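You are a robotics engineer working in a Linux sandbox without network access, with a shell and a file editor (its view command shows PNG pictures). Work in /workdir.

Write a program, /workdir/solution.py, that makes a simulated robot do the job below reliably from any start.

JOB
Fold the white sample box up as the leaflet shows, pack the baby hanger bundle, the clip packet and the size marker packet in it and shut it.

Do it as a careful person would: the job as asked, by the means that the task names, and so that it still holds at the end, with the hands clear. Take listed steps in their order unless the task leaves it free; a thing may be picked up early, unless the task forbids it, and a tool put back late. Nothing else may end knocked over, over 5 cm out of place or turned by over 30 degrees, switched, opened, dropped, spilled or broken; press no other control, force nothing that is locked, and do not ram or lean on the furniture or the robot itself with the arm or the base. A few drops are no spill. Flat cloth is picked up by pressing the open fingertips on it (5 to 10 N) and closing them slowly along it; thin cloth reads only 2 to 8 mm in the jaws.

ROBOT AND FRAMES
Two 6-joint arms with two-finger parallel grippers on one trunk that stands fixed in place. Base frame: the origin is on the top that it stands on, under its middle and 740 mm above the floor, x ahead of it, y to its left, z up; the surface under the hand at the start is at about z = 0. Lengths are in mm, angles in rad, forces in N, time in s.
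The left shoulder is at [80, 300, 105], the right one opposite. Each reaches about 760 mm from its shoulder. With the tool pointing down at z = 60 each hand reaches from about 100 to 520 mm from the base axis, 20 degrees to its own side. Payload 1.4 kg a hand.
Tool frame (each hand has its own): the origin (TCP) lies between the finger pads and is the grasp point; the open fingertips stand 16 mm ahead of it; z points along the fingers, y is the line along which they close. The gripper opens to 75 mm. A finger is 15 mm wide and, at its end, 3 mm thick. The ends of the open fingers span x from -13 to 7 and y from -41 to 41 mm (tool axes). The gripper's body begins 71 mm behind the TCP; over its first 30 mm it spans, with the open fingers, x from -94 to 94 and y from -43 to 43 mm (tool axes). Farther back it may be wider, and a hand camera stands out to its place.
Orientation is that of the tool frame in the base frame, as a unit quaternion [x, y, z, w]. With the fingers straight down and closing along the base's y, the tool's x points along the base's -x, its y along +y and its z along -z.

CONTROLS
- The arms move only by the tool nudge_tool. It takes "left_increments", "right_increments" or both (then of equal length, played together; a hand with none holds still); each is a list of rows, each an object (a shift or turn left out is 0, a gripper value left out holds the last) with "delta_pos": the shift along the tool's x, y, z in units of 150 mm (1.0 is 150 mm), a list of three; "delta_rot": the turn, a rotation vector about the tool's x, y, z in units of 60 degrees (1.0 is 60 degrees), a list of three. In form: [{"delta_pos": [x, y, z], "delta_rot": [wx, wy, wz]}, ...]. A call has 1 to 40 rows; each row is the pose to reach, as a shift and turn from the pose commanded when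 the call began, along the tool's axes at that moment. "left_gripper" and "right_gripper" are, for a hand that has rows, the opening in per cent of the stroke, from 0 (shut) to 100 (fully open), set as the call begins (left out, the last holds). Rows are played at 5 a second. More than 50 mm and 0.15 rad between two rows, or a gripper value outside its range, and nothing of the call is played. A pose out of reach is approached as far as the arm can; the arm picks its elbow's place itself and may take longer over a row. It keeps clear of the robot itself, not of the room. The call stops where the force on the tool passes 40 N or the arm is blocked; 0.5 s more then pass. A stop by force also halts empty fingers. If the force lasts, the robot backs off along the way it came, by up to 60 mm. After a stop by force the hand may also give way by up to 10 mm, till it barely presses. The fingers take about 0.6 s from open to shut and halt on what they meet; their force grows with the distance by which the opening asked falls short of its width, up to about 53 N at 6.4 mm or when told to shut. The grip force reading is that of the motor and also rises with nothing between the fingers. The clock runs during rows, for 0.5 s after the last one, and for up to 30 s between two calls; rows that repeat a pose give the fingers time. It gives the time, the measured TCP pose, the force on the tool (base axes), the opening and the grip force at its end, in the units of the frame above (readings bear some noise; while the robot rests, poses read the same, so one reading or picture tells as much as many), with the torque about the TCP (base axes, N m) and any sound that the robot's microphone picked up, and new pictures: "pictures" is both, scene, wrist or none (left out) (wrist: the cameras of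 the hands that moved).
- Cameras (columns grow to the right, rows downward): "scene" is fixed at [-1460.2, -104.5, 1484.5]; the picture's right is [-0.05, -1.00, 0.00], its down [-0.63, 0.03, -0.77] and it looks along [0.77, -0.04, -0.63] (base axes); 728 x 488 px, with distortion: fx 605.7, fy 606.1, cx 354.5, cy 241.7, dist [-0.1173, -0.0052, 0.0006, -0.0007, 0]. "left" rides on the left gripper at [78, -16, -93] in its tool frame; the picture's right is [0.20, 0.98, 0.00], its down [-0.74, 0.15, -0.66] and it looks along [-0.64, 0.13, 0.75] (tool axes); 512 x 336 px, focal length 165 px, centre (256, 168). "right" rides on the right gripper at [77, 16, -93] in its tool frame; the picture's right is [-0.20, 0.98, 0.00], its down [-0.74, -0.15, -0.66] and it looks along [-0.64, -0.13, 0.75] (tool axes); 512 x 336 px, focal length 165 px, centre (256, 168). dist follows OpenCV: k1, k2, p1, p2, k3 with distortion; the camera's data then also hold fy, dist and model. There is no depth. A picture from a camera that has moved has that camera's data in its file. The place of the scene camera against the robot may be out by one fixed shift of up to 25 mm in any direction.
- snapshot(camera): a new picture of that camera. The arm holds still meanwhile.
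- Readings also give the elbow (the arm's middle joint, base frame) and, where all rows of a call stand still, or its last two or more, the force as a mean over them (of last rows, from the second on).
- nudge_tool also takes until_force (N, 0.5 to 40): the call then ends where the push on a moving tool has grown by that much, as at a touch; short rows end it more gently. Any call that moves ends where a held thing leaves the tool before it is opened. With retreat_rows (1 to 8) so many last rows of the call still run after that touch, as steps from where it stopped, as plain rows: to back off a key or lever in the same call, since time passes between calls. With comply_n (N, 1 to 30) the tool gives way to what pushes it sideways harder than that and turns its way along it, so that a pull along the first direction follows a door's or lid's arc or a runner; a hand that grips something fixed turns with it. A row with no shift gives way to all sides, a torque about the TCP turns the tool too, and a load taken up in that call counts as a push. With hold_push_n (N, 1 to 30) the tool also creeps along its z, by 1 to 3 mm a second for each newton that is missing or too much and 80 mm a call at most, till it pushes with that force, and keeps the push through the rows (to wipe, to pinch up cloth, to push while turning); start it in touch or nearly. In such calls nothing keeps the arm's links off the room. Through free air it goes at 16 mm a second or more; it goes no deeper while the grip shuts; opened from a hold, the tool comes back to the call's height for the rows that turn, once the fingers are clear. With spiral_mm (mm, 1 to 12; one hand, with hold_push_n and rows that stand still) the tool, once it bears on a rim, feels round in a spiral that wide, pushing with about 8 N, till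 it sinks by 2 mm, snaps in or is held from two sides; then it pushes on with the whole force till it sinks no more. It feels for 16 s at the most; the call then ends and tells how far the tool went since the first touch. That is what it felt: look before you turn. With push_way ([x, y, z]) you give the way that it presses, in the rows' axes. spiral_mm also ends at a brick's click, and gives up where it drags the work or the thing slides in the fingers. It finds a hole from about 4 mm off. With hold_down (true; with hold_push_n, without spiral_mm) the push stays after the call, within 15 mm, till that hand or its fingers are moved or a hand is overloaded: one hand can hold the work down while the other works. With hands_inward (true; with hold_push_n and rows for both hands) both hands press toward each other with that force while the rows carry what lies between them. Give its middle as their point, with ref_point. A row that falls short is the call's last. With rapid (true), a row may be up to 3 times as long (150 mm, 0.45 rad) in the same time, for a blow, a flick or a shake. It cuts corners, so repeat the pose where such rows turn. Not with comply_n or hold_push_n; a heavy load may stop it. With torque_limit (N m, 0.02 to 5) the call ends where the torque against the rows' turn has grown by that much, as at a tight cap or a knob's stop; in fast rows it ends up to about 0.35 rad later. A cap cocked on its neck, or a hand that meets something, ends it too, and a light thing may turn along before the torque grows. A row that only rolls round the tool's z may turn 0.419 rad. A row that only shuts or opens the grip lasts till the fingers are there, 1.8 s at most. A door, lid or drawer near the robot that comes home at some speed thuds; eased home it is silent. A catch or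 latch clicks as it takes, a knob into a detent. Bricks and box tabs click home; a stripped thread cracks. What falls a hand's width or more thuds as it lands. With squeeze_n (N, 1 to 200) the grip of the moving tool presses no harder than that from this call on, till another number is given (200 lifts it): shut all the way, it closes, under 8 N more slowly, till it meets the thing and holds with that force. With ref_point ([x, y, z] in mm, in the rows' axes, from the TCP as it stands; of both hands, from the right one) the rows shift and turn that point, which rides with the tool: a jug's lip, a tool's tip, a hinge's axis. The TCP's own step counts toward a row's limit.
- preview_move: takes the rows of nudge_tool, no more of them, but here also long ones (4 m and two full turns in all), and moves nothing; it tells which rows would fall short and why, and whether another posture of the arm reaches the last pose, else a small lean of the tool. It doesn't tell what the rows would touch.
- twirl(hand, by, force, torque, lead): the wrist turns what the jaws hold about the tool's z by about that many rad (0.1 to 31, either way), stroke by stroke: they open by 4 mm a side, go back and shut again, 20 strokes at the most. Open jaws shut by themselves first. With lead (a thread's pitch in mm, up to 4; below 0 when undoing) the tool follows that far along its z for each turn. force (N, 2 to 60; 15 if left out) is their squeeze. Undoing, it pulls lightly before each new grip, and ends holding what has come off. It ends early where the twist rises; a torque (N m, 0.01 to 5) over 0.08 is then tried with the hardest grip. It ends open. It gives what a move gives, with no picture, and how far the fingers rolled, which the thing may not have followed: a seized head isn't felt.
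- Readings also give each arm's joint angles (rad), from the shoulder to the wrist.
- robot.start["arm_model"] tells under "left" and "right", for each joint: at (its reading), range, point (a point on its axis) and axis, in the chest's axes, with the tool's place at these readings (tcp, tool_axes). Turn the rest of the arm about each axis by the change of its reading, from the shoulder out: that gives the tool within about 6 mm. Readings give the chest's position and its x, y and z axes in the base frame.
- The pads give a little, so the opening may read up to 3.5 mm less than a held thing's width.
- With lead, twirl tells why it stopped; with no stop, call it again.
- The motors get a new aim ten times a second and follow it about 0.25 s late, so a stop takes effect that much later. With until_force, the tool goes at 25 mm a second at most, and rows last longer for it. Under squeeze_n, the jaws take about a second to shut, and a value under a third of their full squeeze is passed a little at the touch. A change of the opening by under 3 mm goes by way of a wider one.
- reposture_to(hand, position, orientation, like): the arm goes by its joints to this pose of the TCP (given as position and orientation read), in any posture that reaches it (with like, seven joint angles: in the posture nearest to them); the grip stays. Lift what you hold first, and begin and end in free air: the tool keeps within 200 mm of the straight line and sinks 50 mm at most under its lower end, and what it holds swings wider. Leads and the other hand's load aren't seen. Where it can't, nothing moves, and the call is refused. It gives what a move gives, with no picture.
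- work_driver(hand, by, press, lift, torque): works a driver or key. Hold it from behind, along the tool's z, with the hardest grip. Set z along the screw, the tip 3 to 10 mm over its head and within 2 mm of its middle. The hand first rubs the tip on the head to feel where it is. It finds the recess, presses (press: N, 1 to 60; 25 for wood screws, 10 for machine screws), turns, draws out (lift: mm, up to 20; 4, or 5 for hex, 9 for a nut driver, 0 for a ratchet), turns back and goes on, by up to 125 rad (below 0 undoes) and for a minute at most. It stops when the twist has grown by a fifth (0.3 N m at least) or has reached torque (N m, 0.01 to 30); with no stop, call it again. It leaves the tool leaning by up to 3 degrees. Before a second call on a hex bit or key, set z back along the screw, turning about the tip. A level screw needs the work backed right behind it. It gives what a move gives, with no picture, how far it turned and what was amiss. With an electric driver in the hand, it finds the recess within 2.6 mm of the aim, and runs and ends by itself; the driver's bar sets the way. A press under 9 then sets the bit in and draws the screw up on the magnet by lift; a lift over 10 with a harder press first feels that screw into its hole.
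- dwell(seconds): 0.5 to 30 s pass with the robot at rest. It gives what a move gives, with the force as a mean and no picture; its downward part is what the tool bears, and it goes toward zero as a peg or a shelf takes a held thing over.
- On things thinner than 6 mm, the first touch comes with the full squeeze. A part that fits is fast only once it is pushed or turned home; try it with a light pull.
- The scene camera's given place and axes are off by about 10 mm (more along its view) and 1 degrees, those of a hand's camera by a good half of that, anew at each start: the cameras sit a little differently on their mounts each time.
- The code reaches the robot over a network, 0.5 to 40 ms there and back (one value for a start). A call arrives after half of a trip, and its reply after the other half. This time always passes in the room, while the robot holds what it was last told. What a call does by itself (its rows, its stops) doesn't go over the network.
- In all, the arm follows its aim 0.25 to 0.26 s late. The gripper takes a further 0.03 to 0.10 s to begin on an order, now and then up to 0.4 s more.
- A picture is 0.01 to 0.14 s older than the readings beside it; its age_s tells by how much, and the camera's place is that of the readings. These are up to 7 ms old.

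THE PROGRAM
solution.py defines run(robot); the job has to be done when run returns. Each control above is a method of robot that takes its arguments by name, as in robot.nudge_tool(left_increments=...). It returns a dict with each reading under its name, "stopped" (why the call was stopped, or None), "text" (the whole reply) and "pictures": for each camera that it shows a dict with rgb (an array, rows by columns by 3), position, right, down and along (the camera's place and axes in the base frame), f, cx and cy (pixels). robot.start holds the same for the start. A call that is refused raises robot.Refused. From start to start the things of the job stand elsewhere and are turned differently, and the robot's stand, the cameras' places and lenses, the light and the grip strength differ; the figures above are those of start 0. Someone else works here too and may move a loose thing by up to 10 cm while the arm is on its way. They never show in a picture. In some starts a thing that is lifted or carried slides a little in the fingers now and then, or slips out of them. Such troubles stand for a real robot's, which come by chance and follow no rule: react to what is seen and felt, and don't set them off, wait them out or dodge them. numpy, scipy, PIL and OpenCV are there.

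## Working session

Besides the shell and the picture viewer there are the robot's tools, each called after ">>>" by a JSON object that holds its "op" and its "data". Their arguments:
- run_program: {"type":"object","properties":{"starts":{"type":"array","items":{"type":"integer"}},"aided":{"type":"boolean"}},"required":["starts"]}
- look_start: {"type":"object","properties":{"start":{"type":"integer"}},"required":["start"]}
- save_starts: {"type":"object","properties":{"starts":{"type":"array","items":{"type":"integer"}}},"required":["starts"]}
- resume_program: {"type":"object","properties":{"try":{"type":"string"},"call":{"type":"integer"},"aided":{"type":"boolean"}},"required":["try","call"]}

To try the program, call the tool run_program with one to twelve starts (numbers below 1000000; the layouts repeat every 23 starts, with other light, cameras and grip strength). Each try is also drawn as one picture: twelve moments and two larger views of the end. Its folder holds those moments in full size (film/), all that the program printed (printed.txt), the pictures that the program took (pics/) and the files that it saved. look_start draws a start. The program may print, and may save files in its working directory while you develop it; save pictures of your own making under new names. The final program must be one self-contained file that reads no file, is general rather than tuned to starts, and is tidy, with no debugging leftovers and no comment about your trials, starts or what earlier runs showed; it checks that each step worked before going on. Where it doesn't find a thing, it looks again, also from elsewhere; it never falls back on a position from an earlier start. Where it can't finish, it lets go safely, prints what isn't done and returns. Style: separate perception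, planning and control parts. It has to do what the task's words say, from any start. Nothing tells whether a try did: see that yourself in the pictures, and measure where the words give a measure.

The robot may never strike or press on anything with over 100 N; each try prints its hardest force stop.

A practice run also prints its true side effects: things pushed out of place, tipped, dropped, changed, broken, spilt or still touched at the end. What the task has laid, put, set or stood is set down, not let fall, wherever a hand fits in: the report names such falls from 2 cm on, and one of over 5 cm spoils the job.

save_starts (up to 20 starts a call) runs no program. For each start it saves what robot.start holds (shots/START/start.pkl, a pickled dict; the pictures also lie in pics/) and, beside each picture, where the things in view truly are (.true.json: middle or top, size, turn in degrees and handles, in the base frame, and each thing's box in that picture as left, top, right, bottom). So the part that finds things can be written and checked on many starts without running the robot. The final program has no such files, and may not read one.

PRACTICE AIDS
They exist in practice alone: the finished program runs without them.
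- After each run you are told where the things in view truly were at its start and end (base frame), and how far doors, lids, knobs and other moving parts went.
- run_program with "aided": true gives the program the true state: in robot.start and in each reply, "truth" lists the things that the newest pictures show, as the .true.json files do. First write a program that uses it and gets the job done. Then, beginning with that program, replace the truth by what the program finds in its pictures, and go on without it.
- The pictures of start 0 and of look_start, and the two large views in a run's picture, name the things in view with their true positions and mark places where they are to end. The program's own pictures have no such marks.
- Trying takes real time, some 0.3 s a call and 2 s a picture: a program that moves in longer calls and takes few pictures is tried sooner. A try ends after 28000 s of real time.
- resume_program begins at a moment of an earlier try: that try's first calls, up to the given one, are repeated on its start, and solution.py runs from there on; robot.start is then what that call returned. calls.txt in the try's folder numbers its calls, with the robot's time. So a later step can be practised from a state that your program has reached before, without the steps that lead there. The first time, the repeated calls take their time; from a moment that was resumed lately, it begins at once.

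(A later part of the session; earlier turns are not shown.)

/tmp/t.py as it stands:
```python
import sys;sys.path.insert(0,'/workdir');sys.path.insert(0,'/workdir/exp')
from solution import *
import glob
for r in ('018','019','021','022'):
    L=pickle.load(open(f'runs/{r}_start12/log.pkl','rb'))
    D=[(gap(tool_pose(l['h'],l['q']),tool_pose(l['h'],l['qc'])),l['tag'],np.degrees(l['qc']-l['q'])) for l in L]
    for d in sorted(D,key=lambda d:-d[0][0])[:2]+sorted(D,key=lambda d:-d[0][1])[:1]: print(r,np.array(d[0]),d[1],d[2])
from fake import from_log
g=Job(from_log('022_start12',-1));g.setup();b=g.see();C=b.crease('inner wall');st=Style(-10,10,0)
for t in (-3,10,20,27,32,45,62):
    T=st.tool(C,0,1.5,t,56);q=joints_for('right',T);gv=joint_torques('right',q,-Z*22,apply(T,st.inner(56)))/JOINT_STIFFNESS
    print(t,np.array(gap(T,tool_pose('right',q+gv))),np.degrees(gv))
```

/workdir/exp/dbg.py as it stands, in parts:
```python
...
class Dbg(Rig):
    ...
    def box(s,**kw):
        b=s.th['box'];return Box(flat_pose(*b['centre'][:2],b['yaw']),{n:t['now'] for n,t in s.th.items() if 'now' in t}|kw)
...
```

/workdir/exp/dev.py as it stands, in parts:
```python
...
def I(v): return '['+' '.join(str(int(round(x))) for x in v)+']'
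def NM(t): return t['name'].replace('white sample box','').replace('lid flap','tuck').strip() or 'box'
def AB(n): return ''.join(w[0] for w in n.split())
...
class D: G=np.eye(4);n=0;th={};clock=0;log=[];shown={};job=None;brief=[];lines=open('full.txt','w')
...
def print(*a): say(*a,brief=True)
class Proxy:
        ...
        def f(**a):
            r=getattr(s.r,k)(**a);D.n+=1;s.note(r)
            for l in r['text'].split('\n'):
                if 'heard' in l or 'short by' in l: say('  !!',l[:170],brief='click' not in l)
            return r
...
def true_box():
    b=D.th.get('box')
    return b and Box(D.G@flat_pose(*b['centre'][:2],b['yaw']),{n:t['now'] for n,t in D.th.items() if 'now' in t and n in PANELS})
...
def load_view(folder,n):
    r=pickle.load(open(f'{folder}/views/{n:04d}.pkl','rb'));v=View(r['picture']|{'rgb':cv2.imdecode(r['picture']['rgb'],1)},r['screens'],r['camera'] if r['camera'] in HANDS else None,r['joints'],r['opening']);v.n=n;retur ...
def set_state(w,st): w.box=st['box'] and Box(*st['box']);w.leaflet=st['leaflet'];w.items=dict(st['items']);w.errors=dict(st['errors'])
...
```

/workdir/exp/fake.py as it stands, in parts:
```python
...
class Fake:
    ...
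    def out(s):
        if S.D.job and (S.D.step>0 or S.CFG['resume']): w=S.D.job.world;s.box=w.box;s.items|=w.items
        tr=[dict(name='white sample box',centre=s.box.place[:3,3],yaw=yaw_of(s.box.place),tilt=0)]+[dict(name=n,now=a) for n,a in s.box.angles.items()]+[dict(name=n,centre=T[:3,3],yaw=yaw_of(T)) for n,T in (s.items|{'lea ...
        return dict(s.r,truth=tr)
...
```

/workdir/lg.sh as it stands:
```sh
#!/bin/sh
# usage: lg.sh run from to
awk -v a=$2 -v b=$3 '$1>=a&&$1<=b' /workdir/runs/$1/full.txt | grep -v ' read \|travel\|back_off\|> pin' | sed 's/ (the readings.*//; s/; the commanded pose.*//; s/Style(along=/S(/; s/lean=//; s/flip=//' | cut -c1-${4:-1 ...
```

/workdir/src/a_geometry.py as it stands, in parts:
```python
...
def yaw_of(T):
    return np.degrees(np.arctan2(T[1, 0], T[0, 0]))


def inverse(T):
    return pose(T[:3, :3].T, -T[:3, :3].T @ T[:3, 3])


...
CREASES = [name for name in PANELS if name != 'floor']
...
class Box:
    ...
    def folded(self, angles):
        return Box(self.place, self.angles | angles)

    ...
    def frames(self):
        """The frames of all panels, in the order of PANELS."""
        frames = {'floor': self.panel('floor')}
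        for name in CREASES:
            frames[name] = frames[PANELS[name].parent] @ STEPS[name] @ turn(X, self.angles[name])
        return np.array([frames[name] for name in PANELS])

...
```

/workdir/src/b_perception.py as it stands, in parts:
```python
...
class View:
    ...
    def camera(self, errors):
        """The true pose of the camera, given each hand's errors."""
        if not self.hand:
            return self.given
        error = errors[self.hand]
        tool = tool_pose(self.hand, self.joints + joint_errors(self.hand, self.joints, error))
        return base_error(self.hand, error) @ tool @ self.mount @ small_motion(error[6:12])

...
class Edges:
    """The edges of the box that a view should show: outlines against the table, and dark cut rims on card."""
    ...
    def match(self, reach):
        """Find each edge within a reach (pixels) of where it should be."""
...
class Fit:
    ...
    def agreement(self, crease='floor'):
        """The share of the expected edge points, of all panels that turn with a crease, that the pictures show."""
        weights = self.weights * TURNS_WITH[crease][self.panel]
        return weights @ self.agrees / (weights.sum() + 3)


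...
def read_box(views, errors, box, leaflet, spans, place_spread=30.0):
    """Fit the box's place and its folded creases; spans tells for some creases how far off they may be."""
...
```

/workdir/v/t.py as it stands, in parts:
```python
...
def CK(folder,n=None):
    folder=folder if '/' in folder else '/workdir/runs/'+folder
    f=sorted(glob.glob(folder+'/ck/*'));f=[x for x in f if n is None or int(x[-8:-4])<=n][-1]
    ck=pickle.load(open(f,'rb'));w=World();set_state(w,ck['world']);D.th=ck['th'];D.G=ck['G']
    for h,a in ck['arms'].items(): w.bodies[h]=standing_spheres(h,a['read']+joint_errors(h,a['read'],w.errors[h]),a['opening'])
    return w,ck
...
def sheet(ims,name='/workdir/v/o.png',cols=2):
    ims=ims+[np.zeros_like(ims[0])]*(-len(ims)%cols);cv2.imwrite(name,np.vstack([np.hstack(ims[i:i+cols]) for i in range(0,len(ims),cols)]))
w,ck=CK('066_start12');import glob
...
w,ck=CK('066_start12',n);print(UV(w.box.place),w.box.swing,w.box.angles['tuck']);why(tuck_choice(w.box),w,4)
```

```bash
cd /workdir; ./lg.sh 067_start12 146 400 150
```

```text
146 BAD look err(-0.8 1.2 0.3) l59+3 t58+6 lbe90-5 rlw90+5 rfe0+89 rbe90-5
146  > tuck_in 
146    choice 0.7 S(-20, 20, 1)
148   r:tuck_in:2456 tip[20 -69 131] e[1 -2 2]1d F[2 -5 5] g50.0 (407 -17 29) l=62 t=62
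149   r:tuck_in:2456 tip[21 -68 130] e[2 -2 1]1d F[3 -5 3] g50.0 
150   r:tuck_in:2456 tip[20 -66 121] e[0 -3 -1]1d F[1 0 2] g50.0 (404 -17 29) l=66 t=69
151   r:tuck_in:2456 tip[19 -65 121] e[0 -3 -1]1d F[-1 0 3] g49.7  bw=89 t=71
152   r:tuck_in:2456 tip[19 -60 116] e[0 -2 -1]1d F[1 -1 2] g49.7 (403 -16 29) l=67 t=83
153   r:tuck_in:2456 tip[19 -59 116] e[0 -1 -1]1d F[0 0 2] g49.7  t=84
154   r:tuck_in:2456 tip[19 -54 113] e[0 -2 0]1d F[2 -2 1] g50.3  bw=87 l=70 t=92
155   r:tuck_in:2456 tip[19 -54 113] e[0 -1 0]1d F[2 -1 2] g50.3 
156   r:tuck_in:2456 tip[20 -48 109] e[1 -3 -1]1d F[1 -8 2] g50.3  bw=86 l=72 t=101
157   r:tuck_in:2456 tip[20 -47 109] e[1 -2 -1]1d F[3 -9 2] g50.3  t=102
158   r:tuck_in:2456 tip[20 -54 91] e[-1 6 2]1d F[0 -2 4] g50.3 (393 -13 28) l=77 t=101
159   r:tuck_in:2456 tip[19 -54 91] e[-2 5 1]1d F[0 -2 3] g50.3 
159  > hold_lid   
160   l:hold_lid:2444 tip[9 69 60] e[0 13 -1]3d F[1 13 3] g58.7 (395 -13 29) bw=90 l=75
161   l:hold_lid:2444 tip[9 68 60] e[0 13 -1]2d F[2 13 2] g58.9 
162   r:tuck_in:2456 tip[20 -61 78] e[1 1 1]1d F[1 -2 3] g50.4 (396 -13 29) l=80 t=97
163   r:tuck_in:2456 tip[19 -61 77] e[1 1 0]1d F[1 -1 3] g50.3 
163  > hold_lid   
164   l:hold_lid:2444 tip[8 69 55] e[0 11 -1]3d F[2 1 6] g58.6 (398 -13 30)
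165   l:hold_lid:2444 tip[9 68 55] e[0 11 -1]3d F[0 3 5] g58.6 
166   r:tuck_in:2460 tip[18 -87 104] e[3 1 2]0d F[-3 5 -2] g50.1 (415 -17 30) bw=87 l=82 t=93
177 BAD look err(-0.7 3.4 -0.0) fw90-4 bw87+3 l82-4 t93+3 lbe89-4 rlw90+5 rfe0+89 rbe89-5
177  > press_lid
177    choice 0.0 S(0, 0, 1)
179   r:press_lid:2468 tip[-2 -62 94] e[-1 1 -2]1d F[-1 -2 3] g36.6 
180   l:press_lid:2469 tip[9 98 106] e[2 -2 0]1d F[0 -2 -1] g58.1 
181   r:press_lid:2471 tip[0 -65 60] e[0 2 -2]1d F[-4 4 1] g36.5  bw=88 l=93 t=87
182   r:press_lid:2472 tip[0 -64 59] e[0 2 -3]1d F[-2 3 9] g36.5 
184   r:press_lid:2474 tip[0 -65 60] e[0 2 -2]1d F[-2 3 -1] g36.5 
185   r:press_lid:2475 tip[0 -66 118] e[1 0 1]1d F[0 1 -3] g36.6 (416 -16 30)
194 BAD look err(-4.6 -0.4 -0.0) l93-7 t86-11 ls90+4 lbe90-4 rlw90+5 rfe0+89 rbe90-5
199 {'inner wall': 95.4, 'front wall': 89.5, 'wall top': 83.8, 'right side': 89.5, 'left side': 89.5, 'right back ear': 89.5, 'left back ear': 89.6, '
199 END
199 sim 1253 real 289 cpu 25 mem 249
```

View /workdir/runs/067_start12/film.png

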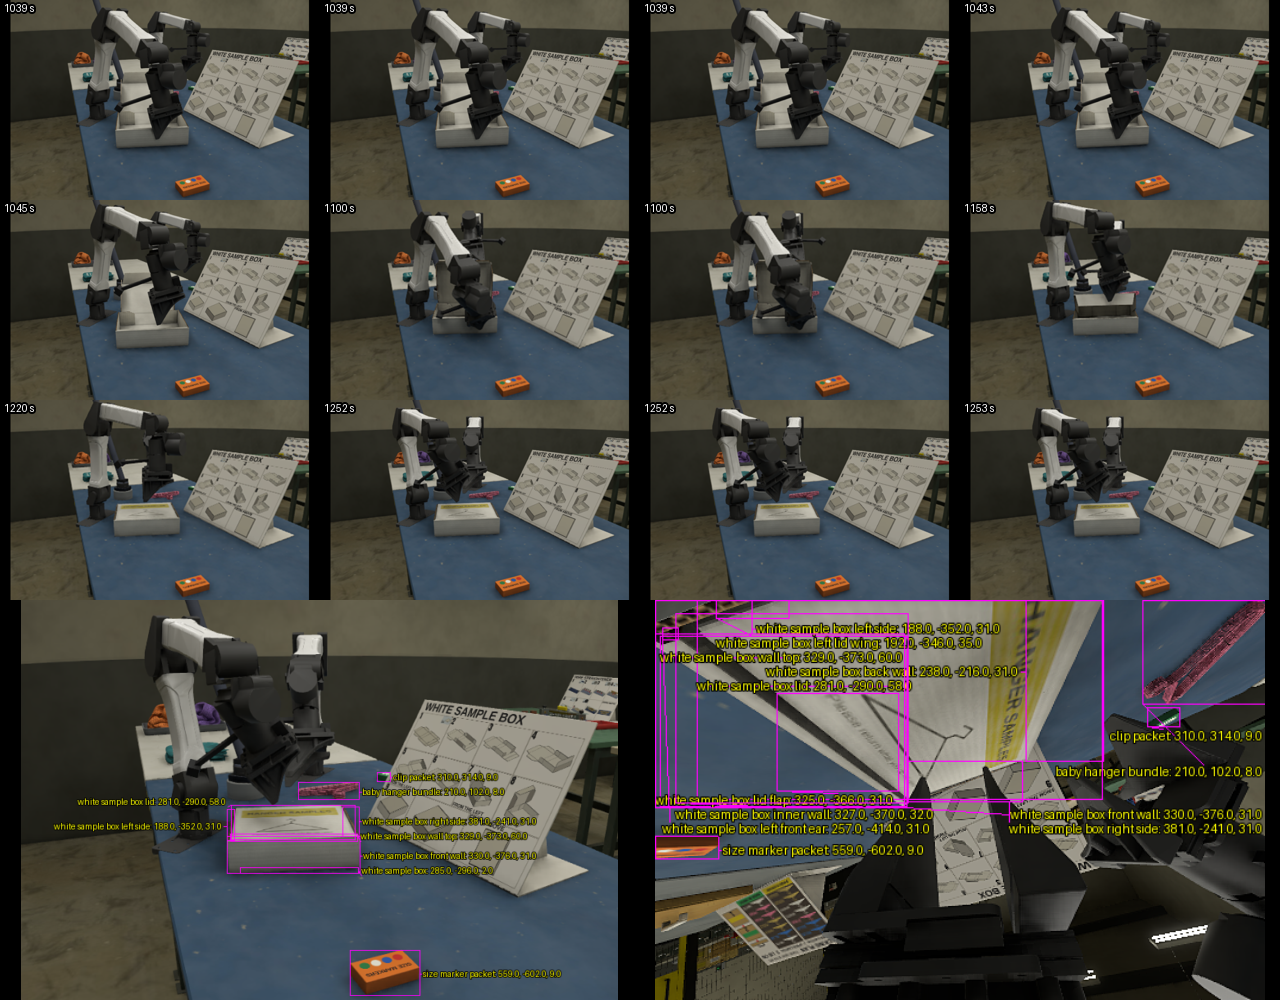

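```bash
cd /workdir; sed -n '1,/^def find_blank/p' src/b_perception.py | head -330; ls v/*.py | tr '\n' ' '; nproc; free -g | head -2
```

```text
# ======================================================================================
# Perception: pictures
# ======================================================================================

FINGER_CORNERS = np.array([(x, y, z) for x, z, thick in ((-7, 16, 3), (7, 8, 3), (7, -55, 24), (-90, -67, 24))
                           for y in (0, thick)], float)
# Colours as (log of red over blue, log of green over both), reckoned from that of the table.
COLOURS = {'card': (0.49, 0.0), 'baby hanger bundle': (0.74, -0.34), 'clip packet': (0.23, 0.47),
           'size marker packet': (1.58, 0.03)}
USUAL_TABLE = np.array([-0.36, 0.04, 4.47])


def sample(image, pixels):
    flat = pixels.reshape(len(pixels), -1, 2).astype(np.float32)
    return cv2.remap(image, flat, None, cv2.INTER_LINEAR).reshape(pixels.shape[:-1])


class View:
    """A picture with its camera; for a hand's camera also the joint angles that were read."""

    def __init__(self, picture, screens, hand=None, joints=None, opening=0.0):
        self.rgb, self.screens, self.hand, self.joints = picture['rgb'], screens, hand, joints
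        self.size = np.array(self.rgb.shape[1::-1])
        self.focal = np.array([picture['f'], picture.get('fy', picture['f'])])
        self.centre = np.array([picture['cx'], picture['cy']]) - 0.5
        self.radial = np.array(picture.get('dist', np.zeros(2)))[:2]
        axes = np.stack([picture['right'], picture['down'], picture['along']], 1)
        self.given = pose(Rotation.from_matrix(axes).as_matrix(), picture['position'])
        self.free = np.ones(self.rgb.shape[:2], np.uint8)
        if hand:
            self.mount = inverse(tool_pose(hand, joints)) @ self.given
            self.hide_gripper(opening)
        self.blue = self.rgb[..., 2].astype(np.float32)
        self.off_table = self.rgb[..., 0] - 0.45 * self.blue

    def hide_gripper(self, opening):
        self.free = np.ones_like(self.free)
        for side in (1, -1):
            pixels = self.project(self.mount, (FINGER_CORNERS + (0, opening / 2, 0)) * (1, side, 1))[0]
            cv2.fillConvexPoly(self.free, cv2.convexHull(pixels.astype(np.int32)), 0)
        cv2.rectangle(self.free, (110, 262), (402, 336), 0, -1)
        self.free = cv2.erode(self.free, cv2.getStructuringElement(cv2.MORPH_ELLIPSE, (27, 27)))

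    def imagined(self, joints, screens):
        """The same camera at another posture."""
        other = copy.copy(self)
        other.joints, other.screens = joints, screens
        return other

    def camera(self, errors):
        """The true pose of the camera, given each hand's errors."""
        if not self.hand:
            return self.given
        error = errors[self.hand]
        tool = tool_pose(self.hand, self.joints + joint_errors(self.hand, self.joints, error))
        return base_error(self.hand, error) @ tool @ self.mount @ small_motion(error[6:12])

    def error_screws(self, camera):
        """How the camera moves with each of its hand's errors."""
        points, axes, _ = chain(self.hand, self.joints)
        return np.vstack([screws(axes, points), frame_screws(camera), frame_screws(shift(*ARM_BASE[self.hand]))])

    def slopes(self, camera, points, normals):
        """How far points move in the picture along given directions there, as factors of a screw's six numbers."""
        local = (points - camera[:3, 3]) @ camera[:3, :3]
        across = normals * self.focal / local[:, 2:]
        gradient = np.c_[across, -(across * local[:, :2]).sum(1) / local[:, 2]] @ camera[:3, :3].T
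        return np.c_[np.cross(points, gradient), gradient]

    def project(self, camera, points):
        local = (points - camera[:3, 3]) @ camera[:3, :3]
        flat = local[..., :2] / np.maximum(local[..., 2:], 1.0)
        if self.radial.any():
            squared = np.minimum((flat ** 2).sum(-1, keepdims=True), 1.0)
            flat = flat * (1 + self.radial[0] * squared + self.radial[1] * squared ** 2)
        return flat * self.focal + self.centre, local[..., 2]

    def rays(self, camera, pixels):
        flat = seen = (np.asarray(pixels, float) - self.centre) / self.focal
        for _ in range(5 if self.radial.any() else 0):
            squared = (flat ** 2).sum(-1, keepdims=True)
            flat = seen / (1 + self.radial[0] * squared + self.radial[1] * squared ** 2)
        return unit(np.concatenate([flat, np.ones_like(flat[..., :1])], -1)) @ camera[:3, :3].T

    def usable(self, pixels, depth, border=6):
        inside = (depth > 15) & (pixels > border).all(-1) & (pixels < self.size - 1 - border).all(-1)
        index = np.where(inside[..., None], pixels, 0).astype(int)
        return inside & (self.free[index[..., 1], index[..., 0]] > 0)

    def screened(self, camera, rays):
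        """Which rays meet a part of the robot."""
        offsets = self.screens[:, :3] - camera[:3, 3]
        along = rays @ offsets.T
        return ((along > 0) & ((offsets ** 2).sum(1) - along ** 2 < self.screens[:, 3] ** 2)).any(-1)

    def open_mask(self, camera, hidden_by=(), step=4):
        """The pixels that neither the robot nor the given slabs (with their frames) cover."""
        grid = np.stack(np.meshgrid(*[np.arange(step / 2, size, step) for size in self.size]), -1)
        rays = self.rays(camera, grid.reshape(-1, 2))
        covered = self.screened(camera, rays)
        for frame, slab in hidden_by:
            covered |= np.isfinite(slab.depth(frame, camera[:3, 3], rays))
        mask = (~covered).reshape(grid.shape[:2]).astype(np.uint8)
        return cv2.resize(mask, tuple(self.size), interpolation=cv2.INTER_NEAREST) * self.free

    def tints(self):
        """Colour and brightness of each pixel, reckoned from those of the table."""
        logs = np.log(cv2.GaussianBlur(self.rgb.astype(np.float32), (0, 0), 0.6) + 3)
        red, green, blue = np.moveaxis(logs, -1, 0)
        tints = np.stack([red - blue, green - (red + blue) / 2, logs.mean(-1)], -1)
        plain = tints[::4, ::4][(np.abs(tints[::4, ::4, 1]) < 0.2) & (tints[::4, ::4, 2] > 3.5)]
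        bluest = np.percentile(plain[:, 0], 3) if len(plain) else 0.0
        table = np.median(plain[plain[:, 0] < bluest + 0.22], 0) if bluest < -0.12 else USUAL_TABLE
        return tints - table.astype(np.float32)


def card_evidence(view):
    """For each pixel: 1 where it looks like card, -1 where like the table, 0 where like neither."""
    tints = view.tints()
    share = tints[..., 0] / COLOURS['card'][0]
    plausible = np.clip(2 - np.abs(tints[..., 1]) / 0.1, 0, 1) * np.clip((1.5 - share) / 0.2, 0, 1)
    evidence = np.clip(2.6 * (share - 0.5), -1, 1) * plausible
    return np.where(evidence > 0, evidence * np.clip(tints[..., 2] / 0.4, 0, 1), evidence)


def item_mask(view, name):
    """The pixels that have a thing's colour; for a packet also what is printed on it."""
    tints, colour = view.tints(), np.array(COLOURS[name], np.float32)
    distance = np.linalg.norm((tints[..., :2] - colour) * (0.5, 1), axis=-1)
    others = np.min([np.linalg.norm((tints[..., :2] - other) * (0.5, 1), axis=-1)
                     for other in ((0, 0), COLOURS['card'], (0.85, 0.05))], 0)
    mask = ((distance < others) & (distance < 0.3) & (tints[..., 2] > -1.7)).astype(np.uint8)
    if ITEMS[name].solid:
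        joined = cv2.morphologyEx(mask, cv2.MORPH_CLOSE, np.ones((5, 5), np.uint8))
        for contour in cv2.findContours(joined, cv2.RETR_EXTERNAL, cv2.CHAIN_APPROX_SIMPLE)[0]:
            cv2.fillConvexPoly(mask, cv2.convexHull(contour), 1)
    return mask


# ======================================================================================
# Perception: where a shape lies
# ======================================================================================

class Sight(NamedTuple):
    """A view, its camera's pose, and for each pixel the evidence for or against a thing."""
    view: View
    camera: np.ndarray
    evidence: np.ndarray

    def at(self, points):
        pixels, depth = self.view.project(self.camera.astype(np.float32), points.astype(np.float32))
        return sample(self.evidence, np.clip(pixels, -9, 9999)) * (depth > 15)


def card_sight(view, errors, hidden_by=()):
    camera = view.camera(errors)
    return Sight(view, camera, (card_evidence(view) * view.open_mask(camera, hidden_by)).astype(np.float32))


def item_sight(view, errors, name, hidden_by=()):
    camera = view.camera(errors)
    mask = item_mask(view, name)
    evidence = (2.0 * mask - 1) * np.maximum(view.open_mask(camera, hidden_by), mask * view.free)
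    return Sight(view, camera, evidence.astype(np.float32))


def rim_points(shape, margin, count):
    """Random points near the edges of a shape's slabs."""
    random = np.random.default_rng(0)
    lengths = [np.linalg.norm(slab.sides, axis=1) for _, slab in shape]
    total, points = sum(each.sum() for each in lengths), []
    for (frame, slab), each in zip(shape, lengths):
        side = random.choice(len(each), int(count * each.sum() / total) + 1, p=each / each.sum())
        along, out, up = random.uniform((0, -margin, slab.low[2]), (1, margin, slab.high[2]), (len(side), 3)).T
        points.append(apply(frame, slab.outline[side] + along[:, None] * slab.sides[side]
                            + out[:, None] * slab.outward[side] + up[:, None] * Z))
    points = np.vstack(points)
    return points[points[:, 2] > -1]


def silhouette_weights(shape, points, eye):
    """Positive for the points that the shape covers as seen from an eye, negative for the others."""
    rays = unit(points - eye)
    covered = np.any([np.isfinite(slab.depth(frame, eye, rays)) for frame, slab in shape], 0)
    return np.where(covered, 0.5 / max(covered.sum(), 1), -0.5 / max((~covered).sum(), 1))


def search_place(sights, shape, guess, reach, yaw_reach, step, finest, count=260):
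    """The place near a guess where a shape fits the evidence best, and how well (1 for each perfect view)."""
    radius = np.linalg.norm(outline_points(shape)[:, :2], axis=1).max()
    centre, middle_yaw = guess[:3, 3], yaw_of(guess)
    while True:
        points, yaw_step = rim_points(shape, max(2.5 * step, 5.0), count), np.degrees(1.3 * step / radius)
        offsets = step * np.arange(-np.ceil(reach / step), np.ceil(reach / step) + 1)
        grid = centre + np.array([(x, y, 0) for x in offsets for y in offsets if np.hypot(x, y) <= reach + step])
        best = (-np.inf,)
        for yaw in middle_yaw + np.linspace(-yaw_reach, yaw_reach, 2 * int(np.ceil(yaw_reach / yaw_step)) + 1):
            place = flat_pose(*centre[:2], yaw)
            spread = (grid - centre)[:, None] + apply(place, points)
            scores = sum(sight.at(spread) @ silhouette_weights(shape, points, apply(inverse(place), sight.camera[:3, 3]))
                         for sight in sights)
            best = max(best, (scores.max(), yaw, *grid[scores.argmax()]))
        score, middle_yaw, centre = best[0], best[1], np.array(best[2:])
        if step <= finest:
            return flat_pose(*centre[:2], middle_yaw), score
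        reach, yaw_reach, step, count = 1.6 * step, 1.6 * yaw_step, max(step / 2.5, finest), max(count, 700)


def item_spots(sight, name):
    """Where a view shows patches of a thing's colour and about its size: (pixel count, place) of each."""
    mask = cv2.morphologyEx((sight.evidence > 0).astype(np.uint8), cv2.MORPH_CLOSE, np.ones((3, 3), np.uint8))
    count, labels = cv2.connectedComponents(mask)
    size = np.ptp(outline_points(ITEMS[name].shape)[:, 0])
    table = np.abs(sight.view.tints()[..., :2]).max(-1) < 0.2
    eye, spots = sight.camera[:3, 3], []
    for label in np.flatnonzero(np.bincount(labels.ravel(), minlength=count)[1:] >= 12) + 1:
        patch = (labels == label).astype(np.uint8)
        rays = sight.view.rays(sight.camera, np.argwhere(patch)[:, ::-1])
        if rays[:, 2].max() > -0.12:
            continue
        points = eye + rays * ((ITEM_HEIGHT / 2 - eye[2]) / rays[:, 2:])
        middle, extent = cv2.minAreaRect(points[:, :2].astype(np.float32))[:2]
        ring = cv2.dilate(patch, np.ones((11, 11), np.uint8)) > cv2.dilate(patch, np.ones((3, 3), np.uint8))
        near = min(np.linalg.norm(ARM_BASE[hand][:2] - middle) for hand in HANDS) < 850
        if near and 0.35 * size < max(extent) < 1.5 * size + 45 and table[ring].mean() > 0.25:
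            spots.append((len(points), flat_pose(*middle, 0.0)))
    return spots


def find_item(sight, name, guess, reach):
    """The place of a thing in one view, or None."""
    place, score = search_place([sight], ITEMS[name].shape, guess, reach, 90 if ITEMS[name].solid else 180,
                                7.0, 1.0, count=160)
    return place if score > 0.4 else None


def table_share(sights, points):
    """For rows of points: the share of each row that some view shows as bare table."""
    return (np.min([sight.at(points) for sight in sights], 0) < -0.5).mean(-1)


# ======================================================================================
# Perception: the edges of the box
# ======================================================================================

def make_edge_marks(spacing=5.0):
    """Points along the panels' edges: panel, point, outward normal, and whether the card is cut there."""
    marks, flat = [], Box(np.eye(4)).shape()
    for index, (name, panel) in enumerate(PANELS.items()):
        for start, side, normal in zip(panel.outline, panel.sides, panel.outward):
            count = int(np.linalg.norm(side) / spacing)
            points = start + np.arange(1, count)[:, None] / max(count, 1) * side
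            creased = np.any([slab.holds(frame, apply(flat[index][0], points + 0.6 * normal)) for frame, slab in flat], 0)
            tabs = (name == 'inner wall') & (np.abs(np.abs(points[:, 0]) - 62.5) < 22) & (normal[1] > 0.9)
            marks += [(index, *point, *normal, not crease) for point, crease in zip(points[~tabs], creased[~tabs])]
    marks = np.array(marks)
    return marks[:, 0].astype(int), marks[:, 1:4], marks[:, 4:7], marks[:, 7] > 0


MARK_PANEL, MARK_POINT, MARK_NORMAL, MARK_CUT = make_edge_marks()
PANEL_PLANES = np.array([np.resize(np.c_[panel.normals, panel.limits], (8, 4)) for panel in PANELS.values()])
# A camera's pose is known no better than this, in degrees and mm, however well its hand's errors are.
POSE_SPREAD = np.array([0.12] * 3 + [0.7] * 3)
EDGE_WEIGHT = 1.0


def panel_depths(frames, eye, rays):
    """How far each ray goes till it meets each panel."""
    normals = PANEL_PLANES[..., :3] @ np.swapaxes(frames[:, :3, :3], 1, 2)
    gaps = (PANEL_PLANES[..., 3] - (normals * (eye - frames[:, None, :3, 3])).sum(-1)).astype(np.float32)
    slopes = normals.astype(np.float32) @ rays.T.astype(np.float32) + 1e-12
    reach = gaps[..., None] / slopes
    enter = np.where(slopes < 0, reach, 0).max(1)
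    return np.where(enter < np.where(slopes < 0, np.inf, reach).min(1), enter, np.inf).T


class Edges:
    """The edges of the box that a view should show: outlines against the table, and dark cut rims on card."""

    def __init__(self, view, camera, frames, leaflet, crease='floor'):
        marks = np.flatnonzero(TURNS_WITH[crease][MARK_PANEL])
        middles = np.einsum('nij,nj->ni', frames[MARK_PANEL[marks], :3, :3], MARK_POINT[marks]) + frames[MARK_PANEL[marks], :3, 3]
        pixels, depth = view.project(camera, middles)
        usable = view.usable(pixels, depth)
        marks, middles, pixels = marks[usable], middles[usable], pixels[usable]
        panel, axes, eye = MARK_PANEL[marks], frames[MARK_PANEL[marks], :3, :3], camera[:3, 3]
        outward, face = np.einsum('nij,nj->ni', axes, MARK_NORMAL[marks]), axes[:, :, 2]
        tangent = view.project(camera, middles + np.cross(outward, face))[0] - pixels
        normal = unit(tangent[:, ::-1] * (1, -1) + 1e-9)

        def across(step):
            return ((view.project(camera, middles + step)[0] - pixels) * normal).sum(1)

        normal *= np.where(across(outward) < 0, -1, 1)[:, None]
        half = across(face * CARD / 2)
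        rim = np.abs(half)[:, None]
        rays = view.rays(camera, pixels)
        distance = np.linalg.norm(middles - eye, axis=1)
        front = panel_depths(frames, eye, rays)
        front[np.arange(len(marks)), panel] = np.inf
        behind = panel_depths(frames, eye, view.rays(camera, pixels + (rim + 3) * normal)).min(1)
        clear = (front.min(1) > distance - 4) & ~view.screened(camera, rays)
        outline = np.isinf(behind) & (across(20 * outward) + 2 * rim[:, 0] > 3)
        if leaflet is not None:
            outline &= np.all([np.isinf(slab.depth(leaflet @ frame, eye, rays)) for frame, slab in LEAFLET], 0)
        cut = (np.isfinite(behind) & (behind > distance + 4) & MARK_CUT[marks] & (rim[:, 0] > 0.5)
               & ((outward * rays).sum(1) < -0.3))
        keep = clear & (outline | cut)
        self.view, self.panel, self.outline = view, panel[keep], outline[keep]
        self.pixels = (pixels + (rim * normal) * outline[:, None])[keep]
        self.normals, self.rim = normal[keep], rim[keep]
        self.slopes = view.slopes(camera, middles[keep], self.normals)
        # Points that crowd together in the picture tell no more than one.
        self.weights = np.minimum(np.linalg.norm(tangent, axis=1) * 2, 1)[keep] * np.where(self.outline, 1.0, 0.6)

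    def profiles(self, reach):
        """Steps across each edge, how much the picture looks like the edge there, and where it is sharpest."""
        steps = np.arange(-reach, reach + 0.01, 0.25 if reach < 5 else 0.5)

        def along(image, offset):
            return sample(image, self.pixels[:, None] + (steps + offset)[..., None] * self.normals[:, None])

        card, blue = self.view.off_table, self.view.blue
        inner, outer = along(card, -1.5), along(card, 1.5)
        contrast = (inner - outer) / (np.abs(inner) + np.abs(outer) + 14)
        slope = along(card, -0.75) - along(card, 0.75)
        dark = along(blue, -self.rim / 2) + along(blue, self.rim / 2)
        flank = 2 * np.minimum(along(blue, -self.rim - 2), along(blue, self.rim + 2))
v/c.py v/cal.py v/e.py v/ev.py v/h.py v/old_solution.py v/t.py 2
               total        used        free      shared  buff/cache   available
Mem:               3           0           3           0           0           3
```

```bash
cd /workdir; sed -n '328,$p' src/b_perception.py; cat v/ev.py
```

```text
        slope = along(card, -0.75) - along(card, 0.75)
        dark = along(blue, -self.rim / 2) + along(blue, self.rim / 2)
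        flank = 2 * np.minimum(along(blue, -self.rim - 2), along(blue, self.rim + 2))
        ridge = 2.5 * (flank - dark) / (flank + 20)
        outline = self.outline[:, None]
        return steps, np.where(outline, contrast, ridge), np.where(outline, slope, ridge)

    def match(self, reach):
        """Find each edge within a reach (pixels) of where it should be."""
        self.likeness, self.misses = np.zeros((2, len(self.panel)))
        if len(self.panel):
            steps, likeness, sharpness = self.profiles(reach + 1)
            best = (likeness * (1 - 0.3 * (steps / (reach + 1)) ** 2)).argmax(1)
            weights = np.where(np.abs(steps - steps[best][:, None]) <= 1.5, np.maximum(sharpness, 0), 0)
            weights = np.maximum(weights - 0.6 * weights.max(1, keepdims=True), 0) + 1e-9
            self.misses, self.likeness = weights @ steps / weights.sum(1), likeness.max(1)
        self.found = (self.likeness > 0.27) & (np.abs(self.misses) < reach + 0.5)
        return self


FINGER_ENDS = np.array([(4.75, 39.3, 15.4), (4.75, -39.3, 15.4)])


def hand_prior(views):
    """What is known of a hand's errors from where its open fingers end in its pictures: values and information."""
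    view, errors, information = views[0], USUAL_ERRORS.copy(), np.diag(ERROR_SPREAD ** -2.0)
    brightest = np.max([each.rgb.mean(-1, dtype=np.float32) for each in views], 0)
    steps, ends, pixels = np.arange(-26, 26, 0.25), [], []
    for end, guess in zip(FINGER_ENDS, view.project(view.mount, FINGER_ENDS)[0]):
        grid = guess + np.stack(np.meshgrid(steps, steps), -1)
        patch = sample(brightest, grid)
        finger, ground = np.percentile(patch, (2, 60))
        dark = patch < (finger + ground) / 2
        if ground > 2 * finger:
            labels = cv2.connectedComponents(dark.astype(np.uint8))[1]
            points = grid[labels == np.bincount(labels[dark]).argmax()]
            top = points[points[:, 1] < points[:, 1].min() + 3]
            if np.ptp(top[:, 0]) < 9:
                ends, pixels = ends + [end, end], pixels + list(top.mean(0))
    for _ in range(3 if ends else 0):
        camera, axes = view.mount @ small_motion(errors[6:12]), np.tile(np.eye(2), (len(ends) // 2, 1))
        slopes = np.pad(-view.slopes(camera, np.array(ends), axes) @ frame_screws(camera).T, ((0, 0), (6, 6)))
        misses = pixels - (view.project(camera, np.array(ends))[0] * axes).sum(1)
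        information = np.diag(ERROR_SPREAD ** -2.0) + 4 * slopes.T @ slopes
        errors += np.linalg.solve(information, 4 * slopes.T @ misses - (errors - USUAL_ERRORS) / ERROR_SPREAD ** 2)
    return errors, information


class Unknowns:
    """What a fit may change: the box's place, some creases and, given some views of a hand, that hand's errors."""

    def __init__(self, box, errors, creases=(), place_spread=30.0, hand_views=()):
        self.box, self.errors, self.creases = box, errors, list(creases)
        self.names = ['x', 'y', 'yaw'] + self.creases
        self.start = self.centre = np.r_[np.zeros(3), [box.angles[name] for name in creases]]
        spreads = [CREASE_SPREAD.get(name, 12.0) for name in creases]
        self.prior = np.diag(np.r_[place_spread * np.array([1, 1, 0.35]), spreads] ** -2.0)
        self.hand = hand_views[0].hand if hand_views else None
        if self.hand:
            values, information = hand_prior(hand_views)
            self.start, self.centre = np.r_[self.start, errors[self.hand]], np.r_[self.centre, values]
            self.prior = block_diag(self.prior, information)

    def state(self, x):
        first = len(self.names)
        return (Box(self.box.place @ flat_pose(*x[:3]), self.box.angles | dict(zip(self.creases, x[3:first]))),
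                self.errors | ({self.hand: x[first:]} if self.hand else {}))

    def linearise(self, x, views, leaflet, nudges):
        """For each view: its edges, and how they move across the picture with the unknowns and with the camera."""
        box, errors = self.state(x)
        frames = box.frames()
        hinges = frames[[list(PANELS).index(name) for name in self.creases]]
        motions = np.vstack([frame_screws(box.place)[[3, 4, 2]], screws(hinges[:, :3, 0], hinges[:, :3, 3])])
        moving = np.array([TURNS_WITH[name] for name in ['floor'] * 3 + self.creases]).T
        for view, nudge in zip(views, nudges):
            camera = view.camera(errors) @ small_motion(nudge)
            edges = Edges(view, camera, frames, leaflet)
            slopes = edges.slopes @ motions.T * moving[edges.panel]
            if self.hand:
                slopes = np.c_[slopes, -edges.slopes @ view.error_screws(camera).T]
            yield edges, slopes, -edges.slopes @ frame_screws(camera).T

    def gain(self, view, leaflet):
        """The information about the unknowns that a view should give."""
        edges, slopes, own = next(self.linearise(self.start, [view], leaflet, np.zeros((1, 6))))
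        weights = EDGE_WEIGHT * edges.weights[:, None]
        shared = own.T @ (slopes * weights)
        return slopes.T @ (slopes * weights) - shared.T @ np.linalg.solve(
            own.T @ (own * weights) + np.diag(POSE_SPREAD ** -2.0), shared)


CREASE_SPREAD = {'wall top': 2.0, 'lid': 5.0}


class Fit:
    """The unknowns fitted to the edges in some views, with the doubt in each and how well the pictures agree."""

    def __init__(self, unknowns, views, leaflet, reaches):
        size = len(unknowns.start)
        x, centre = (np.pad(each, (0, 6 * len(views))) for each in (unknowns.start, unknowns.centre))
        prior = block_diag(unknowns.prior, np.diag(np.tile(POSE_SPREAD, len(views)) ** -2.0))
        for reach in reaches:
            seen, slopes, own = zip(*unknowns.linearise(x[:size], views, leaflet, x[size:].reshape(-1, 6)))
            misses = np.concatenate([edges.match(reach).misses for edges in seen])
            counted = np.concatenate([edges.found * edges.weights for edges in seen])
            slopes, step = np.c_[np.vstack(slopes), block_diag(*own)], np.zeros(len(x))
            for width in np.geomspace(reach / 1.5, max(reach / 5, 0.6), 6):
                weights = EDGE_WEIGHT * counted / (1 + ((slopes @ step - misses) / width) ** 2) ** 2 / max(1.0, width)
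                information = slopes.T @ (slopes * weights[:, None]) + prior
                step = np.linalg.solve(information, slopes.T @ (misses * weights) - prior @ (x - centre))
            x = x + step
        covariance = np.linalg.inv(information)[:size, :size]
        self.creases, (self.box, self.errors) = unknowns.creases, unknowns.state(x[:size])
        self.information, self.doubt = np.linalg.inv(covariance), dict(zip(unknowns.names, np.sqrt(np.diag(covariance))))
        self.panel = np.concatenate([edges.panel for edges in seen])
        self.weights = np.concatenate([edges.weights for edges in seen])
        self.agrees = (counted > 0) & (np.abs(slopes @ step - misses) < 1.4)

    def agreement(self, crease='floor'):
        """The share of the expected edge points, of all panels that turn with a crease, that the pictures show."""
        weights = self.weights * TURNS_WITH[crease][self.panel]
        return weights @ self.agrees / (weights.sum() + 3)


def scan_crease(views, errors, box, leaflet, name, span):
    """The angle, within a span of the expected one, at which a crease fits the pictures best."""
    changes = np.arange(-span, span + 0.1, 4.0)
    changes = changes[np.abs(box.angles[name] + changes - 45) < 75]
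    cameras, scores = [view.camera(errors) for view in views], []
    for change in changes:
        frames = box.folded({name: box.angles[name] + change}).frames()
        seen = [Edges(view, camera, frames, leaflet, name).match(2.5) for view, camera in zip(views, cameras)]
        scores.append(sum(edges.weights @ (edges.found * (1 - (edges.misses / 5) ** 2) - 0.3) for edges in seen))
    return box.angles[name] + changes[np.argmax(scores - 1.5 * (changes / span) ** 2)]


def read_box(views, errors, box, leaflet, spans, place_spread=30.0):
    """Fit the box's place and its folded creases; spans tells for some creases how far off they may be."""
    rough = Fit(Unknowns(box, errors, spans, place_spread), views, leaflet, (14, 8, 4)).box
    for name in CREASES:
        if name in spans:
            rough = rough.folded({name: box.angles[name]})
            rough = rough.folded({name: scan_crease(views, errors, rough, leaflet, name, spans[name])})
    creases = [name for name in CREASES if name in spans or abs(box.angles[name]) > 3
               or (name in FRONT_EARS + BACK_EARS and box.angles[PANELS[name].parent] > 45)]
    return Fit(Unknowns(rough, errors, creases, place_spread), views, leaflet, (5, 3, 2))


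def find_blank(views, errors, guess):
    """Search widely for the flat box, in all turns, and fit it with the errors of the hand that saw it."""
    sights, shape, fits = [card_sight(view, errors) for view in views], Box(np.eye(4)).shape(), []
    found = [search_place(sights, shape, guess @ turn(Z, yaw), 280, 12, 30, 12) for yaw in range(0, 360, 30)]
    for place, _ in sorted(found, key=lambda each: -each[1])[:6]:
        fits += [Fit(Unknowns(Box(place @ shift(y=along)), errors, hand_views=views), views, None, (20, 14, 9, 5))
                 for along in (-60, 0, 60)]
        best = max(fits, key=Fit.agreement)
        if best.agreement() > 0.8:
            break
    return Fit(Unknowns(best.box, best.errors, hand_views=views), views, None, (12, 8, 5, 3))


def find_leaflet(views, errors, box, guess, reach):
    """The leaflet's outline changes with the place it is seen from, so a wide search is made in parts."""
    sights = [card_sight(view, errors, placed_shape(box.place, box.shape())) for view in views if view.hand]
    parts = [guess @ shift(x=along) for along in np.arange(-reach, reach + 1, 70)]
    return max((search_place(sights, LEAFLET, part, 60, 20, 16, 3) for part in parts), key=lambda found: found[1])[0]
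import sys
def calib(folder):
    log=pickle.load(open(folder+'/log.pkl','rb'));ns=sorted(int(f[-8:-4]) for f in glob.glob(folder+'/views/*'))
    first=[r for r in log if r['kind']=='spot'][0];views=[load_view(folder,n) for n in first['views']];D.th=first['th'];D.G=np.eye(4)
    w=World();w.leaflet=first['world']['leaflet'];R=[v for v in views if v.hand=='right'];L=[v for v in views if v.hand=='left']
    t=time.process_time();f=find_blank(R[:4],w.errors,work_place(480,-80,0));print('blank',f.agreement().round(2),box_error(f.box)[0],time.process_time()-t);w.box,w.errors=f.box,f.errors
    for vs,sp in ((R,30),(L,.3)):
        for re in ((18,10,4),(12,6,3,2,2)):
            f=Fit(Unknowns(w.box,w.errors,(),sp,vs),vs,w.leaflet,re);w.box,w.errors=f.box,f.errors
        print(vs[0].hand,len(vs),f.agreement().round(2),w.errors[vs[0].hand],box_error(w.box)[0],time.process_time()-t)
    D.G=w.box.place@inverse(true_box().place)
    return w,log
```

```bash
cd /workdir; cat > v/rd.py <<'E'
import sys
def job(folder):
    log=pickle.load(open(folder+'/log.pkl','rb'));w,ck=CK(folder);out=[];cache={}
    for i,r in enumerate(log):
        if r['kind']!='read': continue
        D.th=r['th'];set_state(w,r['world']);t=true_box()
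        vs=[cache.get(n) or cache.setdefault(n,load_view(folder,n)) for n in r['views']]
        for n in list(cache):
            if n<r['views'][0]: del cache[n]
        last=not(i+1<len(log) and log[i+1]['kind']=='read' and log[i+1]['views'][0]==r['views'][0])
        t0=time.process_time();f=read_box(vs,w.errors,w.box,w.leaflet,r['spans']);d=inverse(t.place)@f.box.place
        seen={NM(x) for x in []}
        out.append(dict(run=folder.split('_')[-1],views=r['views'],last=last,spans=r['spans'],d=(d[0,3],d[1,3],yaw_of(d)),true=t.angles,got=f.box.angles,was=w.box.angles,
          agree=f.agreement(),own={n:f.agreement(n) for n in CREASES},doubt=f.doubt,cpu=time.process_time()-t0))
    return out
def bad(o):
    e={n:o['got'][n]-o['true'][n] for n in CREASES};e['inner wall']+=e.pop('wall top')
    b={n:v for n,v in e.items() if abs(v)>(8 if n in o['spans'] else 12) and not(o['true'][n]==0 and o['was'][n]>60)}
    return b,np.hypot(*o['d'][:2])>4.5 or abs(o['d'][2])>1.8
def report(R,show=40):
    for last in(False,True):
        Q=[o for o in R if o['last']==last];B=[o for o in Q if bad(o)[0] or bad(o)[1]]
        print('last' if last else 'early',len(Q),'bad',len(B),'place',sum(bad(o)[1] for o in Q),'span',sum(any(n in o['spans'] for n in bad(o)[0]) for o in Q),'cpu',np.mean([o['cpu'] for o in Q]).round(2))
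    for o in B[:show]: print(o['run'],o['views'],I(o['d']),'a%.2f'%o['agree'],*[f"{AB(n)}{'*'*(n in o['spans'])}:{o['true'][n]:.0f}/{o['was'][n]:.0f}>{o['got'][n]:.0f}(a{o['own'][n]:.1f},d{o['doubt'].get(n,0):.0f})" for n in bad(o)[0]])
if sys.argv[1]=='run':
    import multiprocessing as mp
    with mp.get_context('fork').Pool(2) as p: R=sum(p.map(job,sorted(glob.glob('/workdir/runs/%s_start*'%sys.argv[2])),1),[])
    pickle.dump(R,open('/workdir/v/rd.pkl','wb'));report(R,int(sys.argv[3]))
E
cat v/h.py v/rd.py > v/t.py; time OPENBLAS_NUM_THREADS=1 python3 v/t.py run 059 45
```

```text
early 136 bad 64 place 31 span 26 cpu 0.21
last 120 bad 48 place 14 span 13 cpu 0.35
start12 [102, 105, 108] [0 1 0] a0.58 ls*:6/35>74(a0.1,d1)
start12 [118, 121] [-2 -40 0] a0.18 ls:6/74>66(a0.0,d3)
start12 [131, 134] [-1 -26 0] a0.21 ls:6/66>62(a0.1,d3)
start12 [144, 147, 150] [-8 0 -1] a0.42 ls:6/58>33(a0.2,d3) lfe:0/-9>-12(a0.1,d2)
start12 [160, 163, 166] [-34 -43 -11] a0.16 ls:6/60>58(a0.0,d2)
start12 [176, 179] [-1 -27 0] a0.22 ls:6/66>62(a0.2,d3)
start12 [189, 192] [-2 -52 0] a0.18 ls:6/66>63(a0.1,d3) lfe:0/-11>-13(a0.1,d5)
start12 [202, 205] [-24 -4 -5] a0.13 ls:6/59>54(a0.1,d2)
start12 [215, 218] [1 0 1] a0.80 ls:6/68>73(a0.1,d1) lfe:0/-11>-12(a0.2,d2)
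start2 [219, 222] [-2 0 0] a0.86 lbe:-13/0>0(a0.0,d12)
start2 [234, 237, 240] [0 1 0] a0.88 lbe:-13/0>0(a0.0,d12)
start2 [317, 320, 323] [-8 -32 0] a0.44 lfe*:-13/-12>18(a0.4,d2) rfe*:-15/-11>9(a0.1,d5)
start2 [337, 340, 343] [0 2 0] a0.84 rfe*:40/40>-1(a0.5,d1)
start2 [355, 358] [0 0 -1] a0.93 rfe*:76/84>92(a0.5,d1)
start2 [369, 372] [0 -1 -1] a0.82 rfe:76/92>96(a0.2,d1)
start2 [384, 387] [2 2 0] a0.81 rfe:76/96>99(a0.1,d2)
start2 [404, 407] [-1 1 0] a0.73 rfe:76/99>101(a0.2,d3)
start2 [424, 427] [-1 1 0] a0.81 rfe:76/101>96(a0.2,d1)
start2 [448, 451, 454] [0 1 -1] a0.79 rfe:85/96>99(a0.2,d1)
start2 [563, 566] [-1 0 -1] a0.88 rbe*:76/84>92(a0.1,d2)
start2 [577, 580] [1 1 0] a0.82 rbe:76/92>92(a0.4,d12)
start2 [592, 595] [1 1 0] a0.83 rbe:76/92>94(a0.2,d2)
start2 [628, 631] [-1 1 0] a0.74 rbe:76/94>94(a0.5,d12)
start2 [641, 644] [-2 1 0] a0.77 rbe:76/94>94(a0.0,d12)
start2 [671, 674] [-4 2 -1] a0.82 rbe:76/94>94(a0.5,d12)
start2 [708, 711] [-4 1 -1] a0.90 lfe:90/80>71(a0.5,d7)
start2 [724, 727] [-2 1 0] a0.85 lfe:90/71>71(a0.0,d12)
start2 [765, 768] [-3 1 -1] a0.90 lfe:90/71>71(a0.0,d12)
start2 [800, 803] [-3 0 -1] a0.70 lfe:90/78>72(a0.4,d9)
start2 [813, 816] [0 2 0] a0.67 lfe:90/72>72(a0.0,d12)
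start2 [844, 847] [-2 -14 0] a0.45 t*:6/35>19(a0.2,d4) lfe:90/72>72(a0.0,d12)
start2 [875, 878] [-2 -1 0] a0.85 lfe:90/72>72(a0.0,d12)
start2 [896, 899] [-1 -1 0] a0.81 lfe:90/72>72(a0.0,d12)
start2 [909, 912] [-1 1 0] a0.84 lfe:90/72>72(a0.0,d12)
start2 [924, 927, 930, 933] [34 -177 -5] a0.11 fw:52/86>85(a0.2,d2) iw:71/90>90(a0.0,d12) bw*:30/32>72(a0.1,d1) l:15/0>0(a0.1,d0) lfe:86/72>72(a0.0,d12)
start20 [114, 117] [-43 1 -2] a0.12 rs*:7/35>40(a0.1,d3)
start20 [269, 272] [0 -1 0] a0.88 rfe:-14/3>3(a0.0,d12)
start20 [317, 320, 323, 326] [0 14 -1] a0.50 iw*:2/35>12(a0.3,d1)
start20 [441, 444] [1 -1 0] a0.79 lfe*:56/59>-0(a0.5,d1)
start20 [455, 458] [1 1 1] a0.80 lfe*:60/59>-2(a0.5,d1)
start20 [547, 550] [0 -2 0] a0.81 iw:73/75>70(a0.7,d2)
start5 [102, 105, 108, 111] [39 -1 0] a0.29 ls*:3/35>55(a0.3,d2)
start5 [247, 250] [-1 -2 0] a0.81 lfe:-17/-0>-3(a0.1,d2)
start5 [473, 476] [-1 -2 0] a0.79 iw:71/75>70(a0.5,d2)
start8 [103, 106] [-19 -3 1] a0.38 rs*:6/35>31(a0.4,d10)
real	0m41.035s
user	1m14.950s
sys	0m0.403s
```

```bash
cd /workdir; cat v/h.py - > v/t.py <<'E'
def show(run,first,names):
    folder='/workdir/runs/'+run;log=pickle.load(open(folder+'/log.pkl','rb'));w,ck=CK(folder)
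    r=[r for r in log if r['kind']=='read' and r['views'][0]==first][-1];D.th=r['th'];set_state(w,r['world']);t=true_box()
    vs=[load_view(folder,n) for n in r['views']];f=read_box(vs,w.errors,w.box,w.leaflet,r['spans']);ims=[]
    for v in vs[:2]:
        C=v.camera(w.errors);s=4;im=cv2.resize(v.rgb[...,::-1].copy(),None,fx=s,fy=s,interpolation=cv2.INTER_CUBIC);P=[]
        for b,col in((f.box,(0,0,255)),(f.box.folded({names:t.angles[names]}),(0,255,0))):
            e=Edges(v,C,b.frames(),w.leaflet,names).match(2.5);P+=list(e.pixels)
            for p,o,fo in zip(e.pixels,e.outline,e.found): cv2.circle(im,tuple(((p+.5)*s).astype(int)),4 if o else 2,col,-1 if fo else 1)
            print(run,v.n,col,'n',len(e.found),'outline',e.outline.sum(),'found',e.found.sum(),'like',np.round(e.likeness.mean() if len(e.found) else 0,2))
        c=(np.mean(P,0)*s if P else v.size*s/2).astype(int);x,y=np.clip(c-(300,200),0,v.size*s-(600,400));ims.append(im[y:y+400,x:x+600])
    return ims
sheet(show('059_start2',355,'right front ear')+show('059_start20',441,'left front ear')+show('059_start2',563,'right back ear'))
E
OPENBLAS_NUM_THREADS=1 python3 v/t.py
```

```text
059_start2 355 (0, 0, 255) n 6 outline 0 found 6 like 1.52
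059_start2 355 (0, 255, 0) n 7 outline 0 found 7 like 1.08
059_start2 358 (0, 0, 255) n 0 outline 0 found 0 like 0
059_start2 358 (0, 255, 0) n 0 outline 0 found 0 like 0
059_start20 441 (0, 0, 255) n 28 outline 18 found 18 like 0.39
059_start20 441 (0, 255, 0) n 3 outline 0 found 3 like 1.21
059_start20 444 (0, 0, 255) n 10 outline 10 found 0 like 0.04
059_start20 444 (0, 255, 0) n 7 outline 0 found 7 like 1.09
059_start2 563 (0, 0, 255) n 0 outline 0 found 0 like 0
059_start2 563 (0, 255, 0) n 0 outline 0 found 0 like 0
059_start2 566 (0, 0, 255) n 10 outline 0 found 2 like 0.1
059_start2 566 (0, 255, 0) n 10 outline 0 found 10 like 1.22
```

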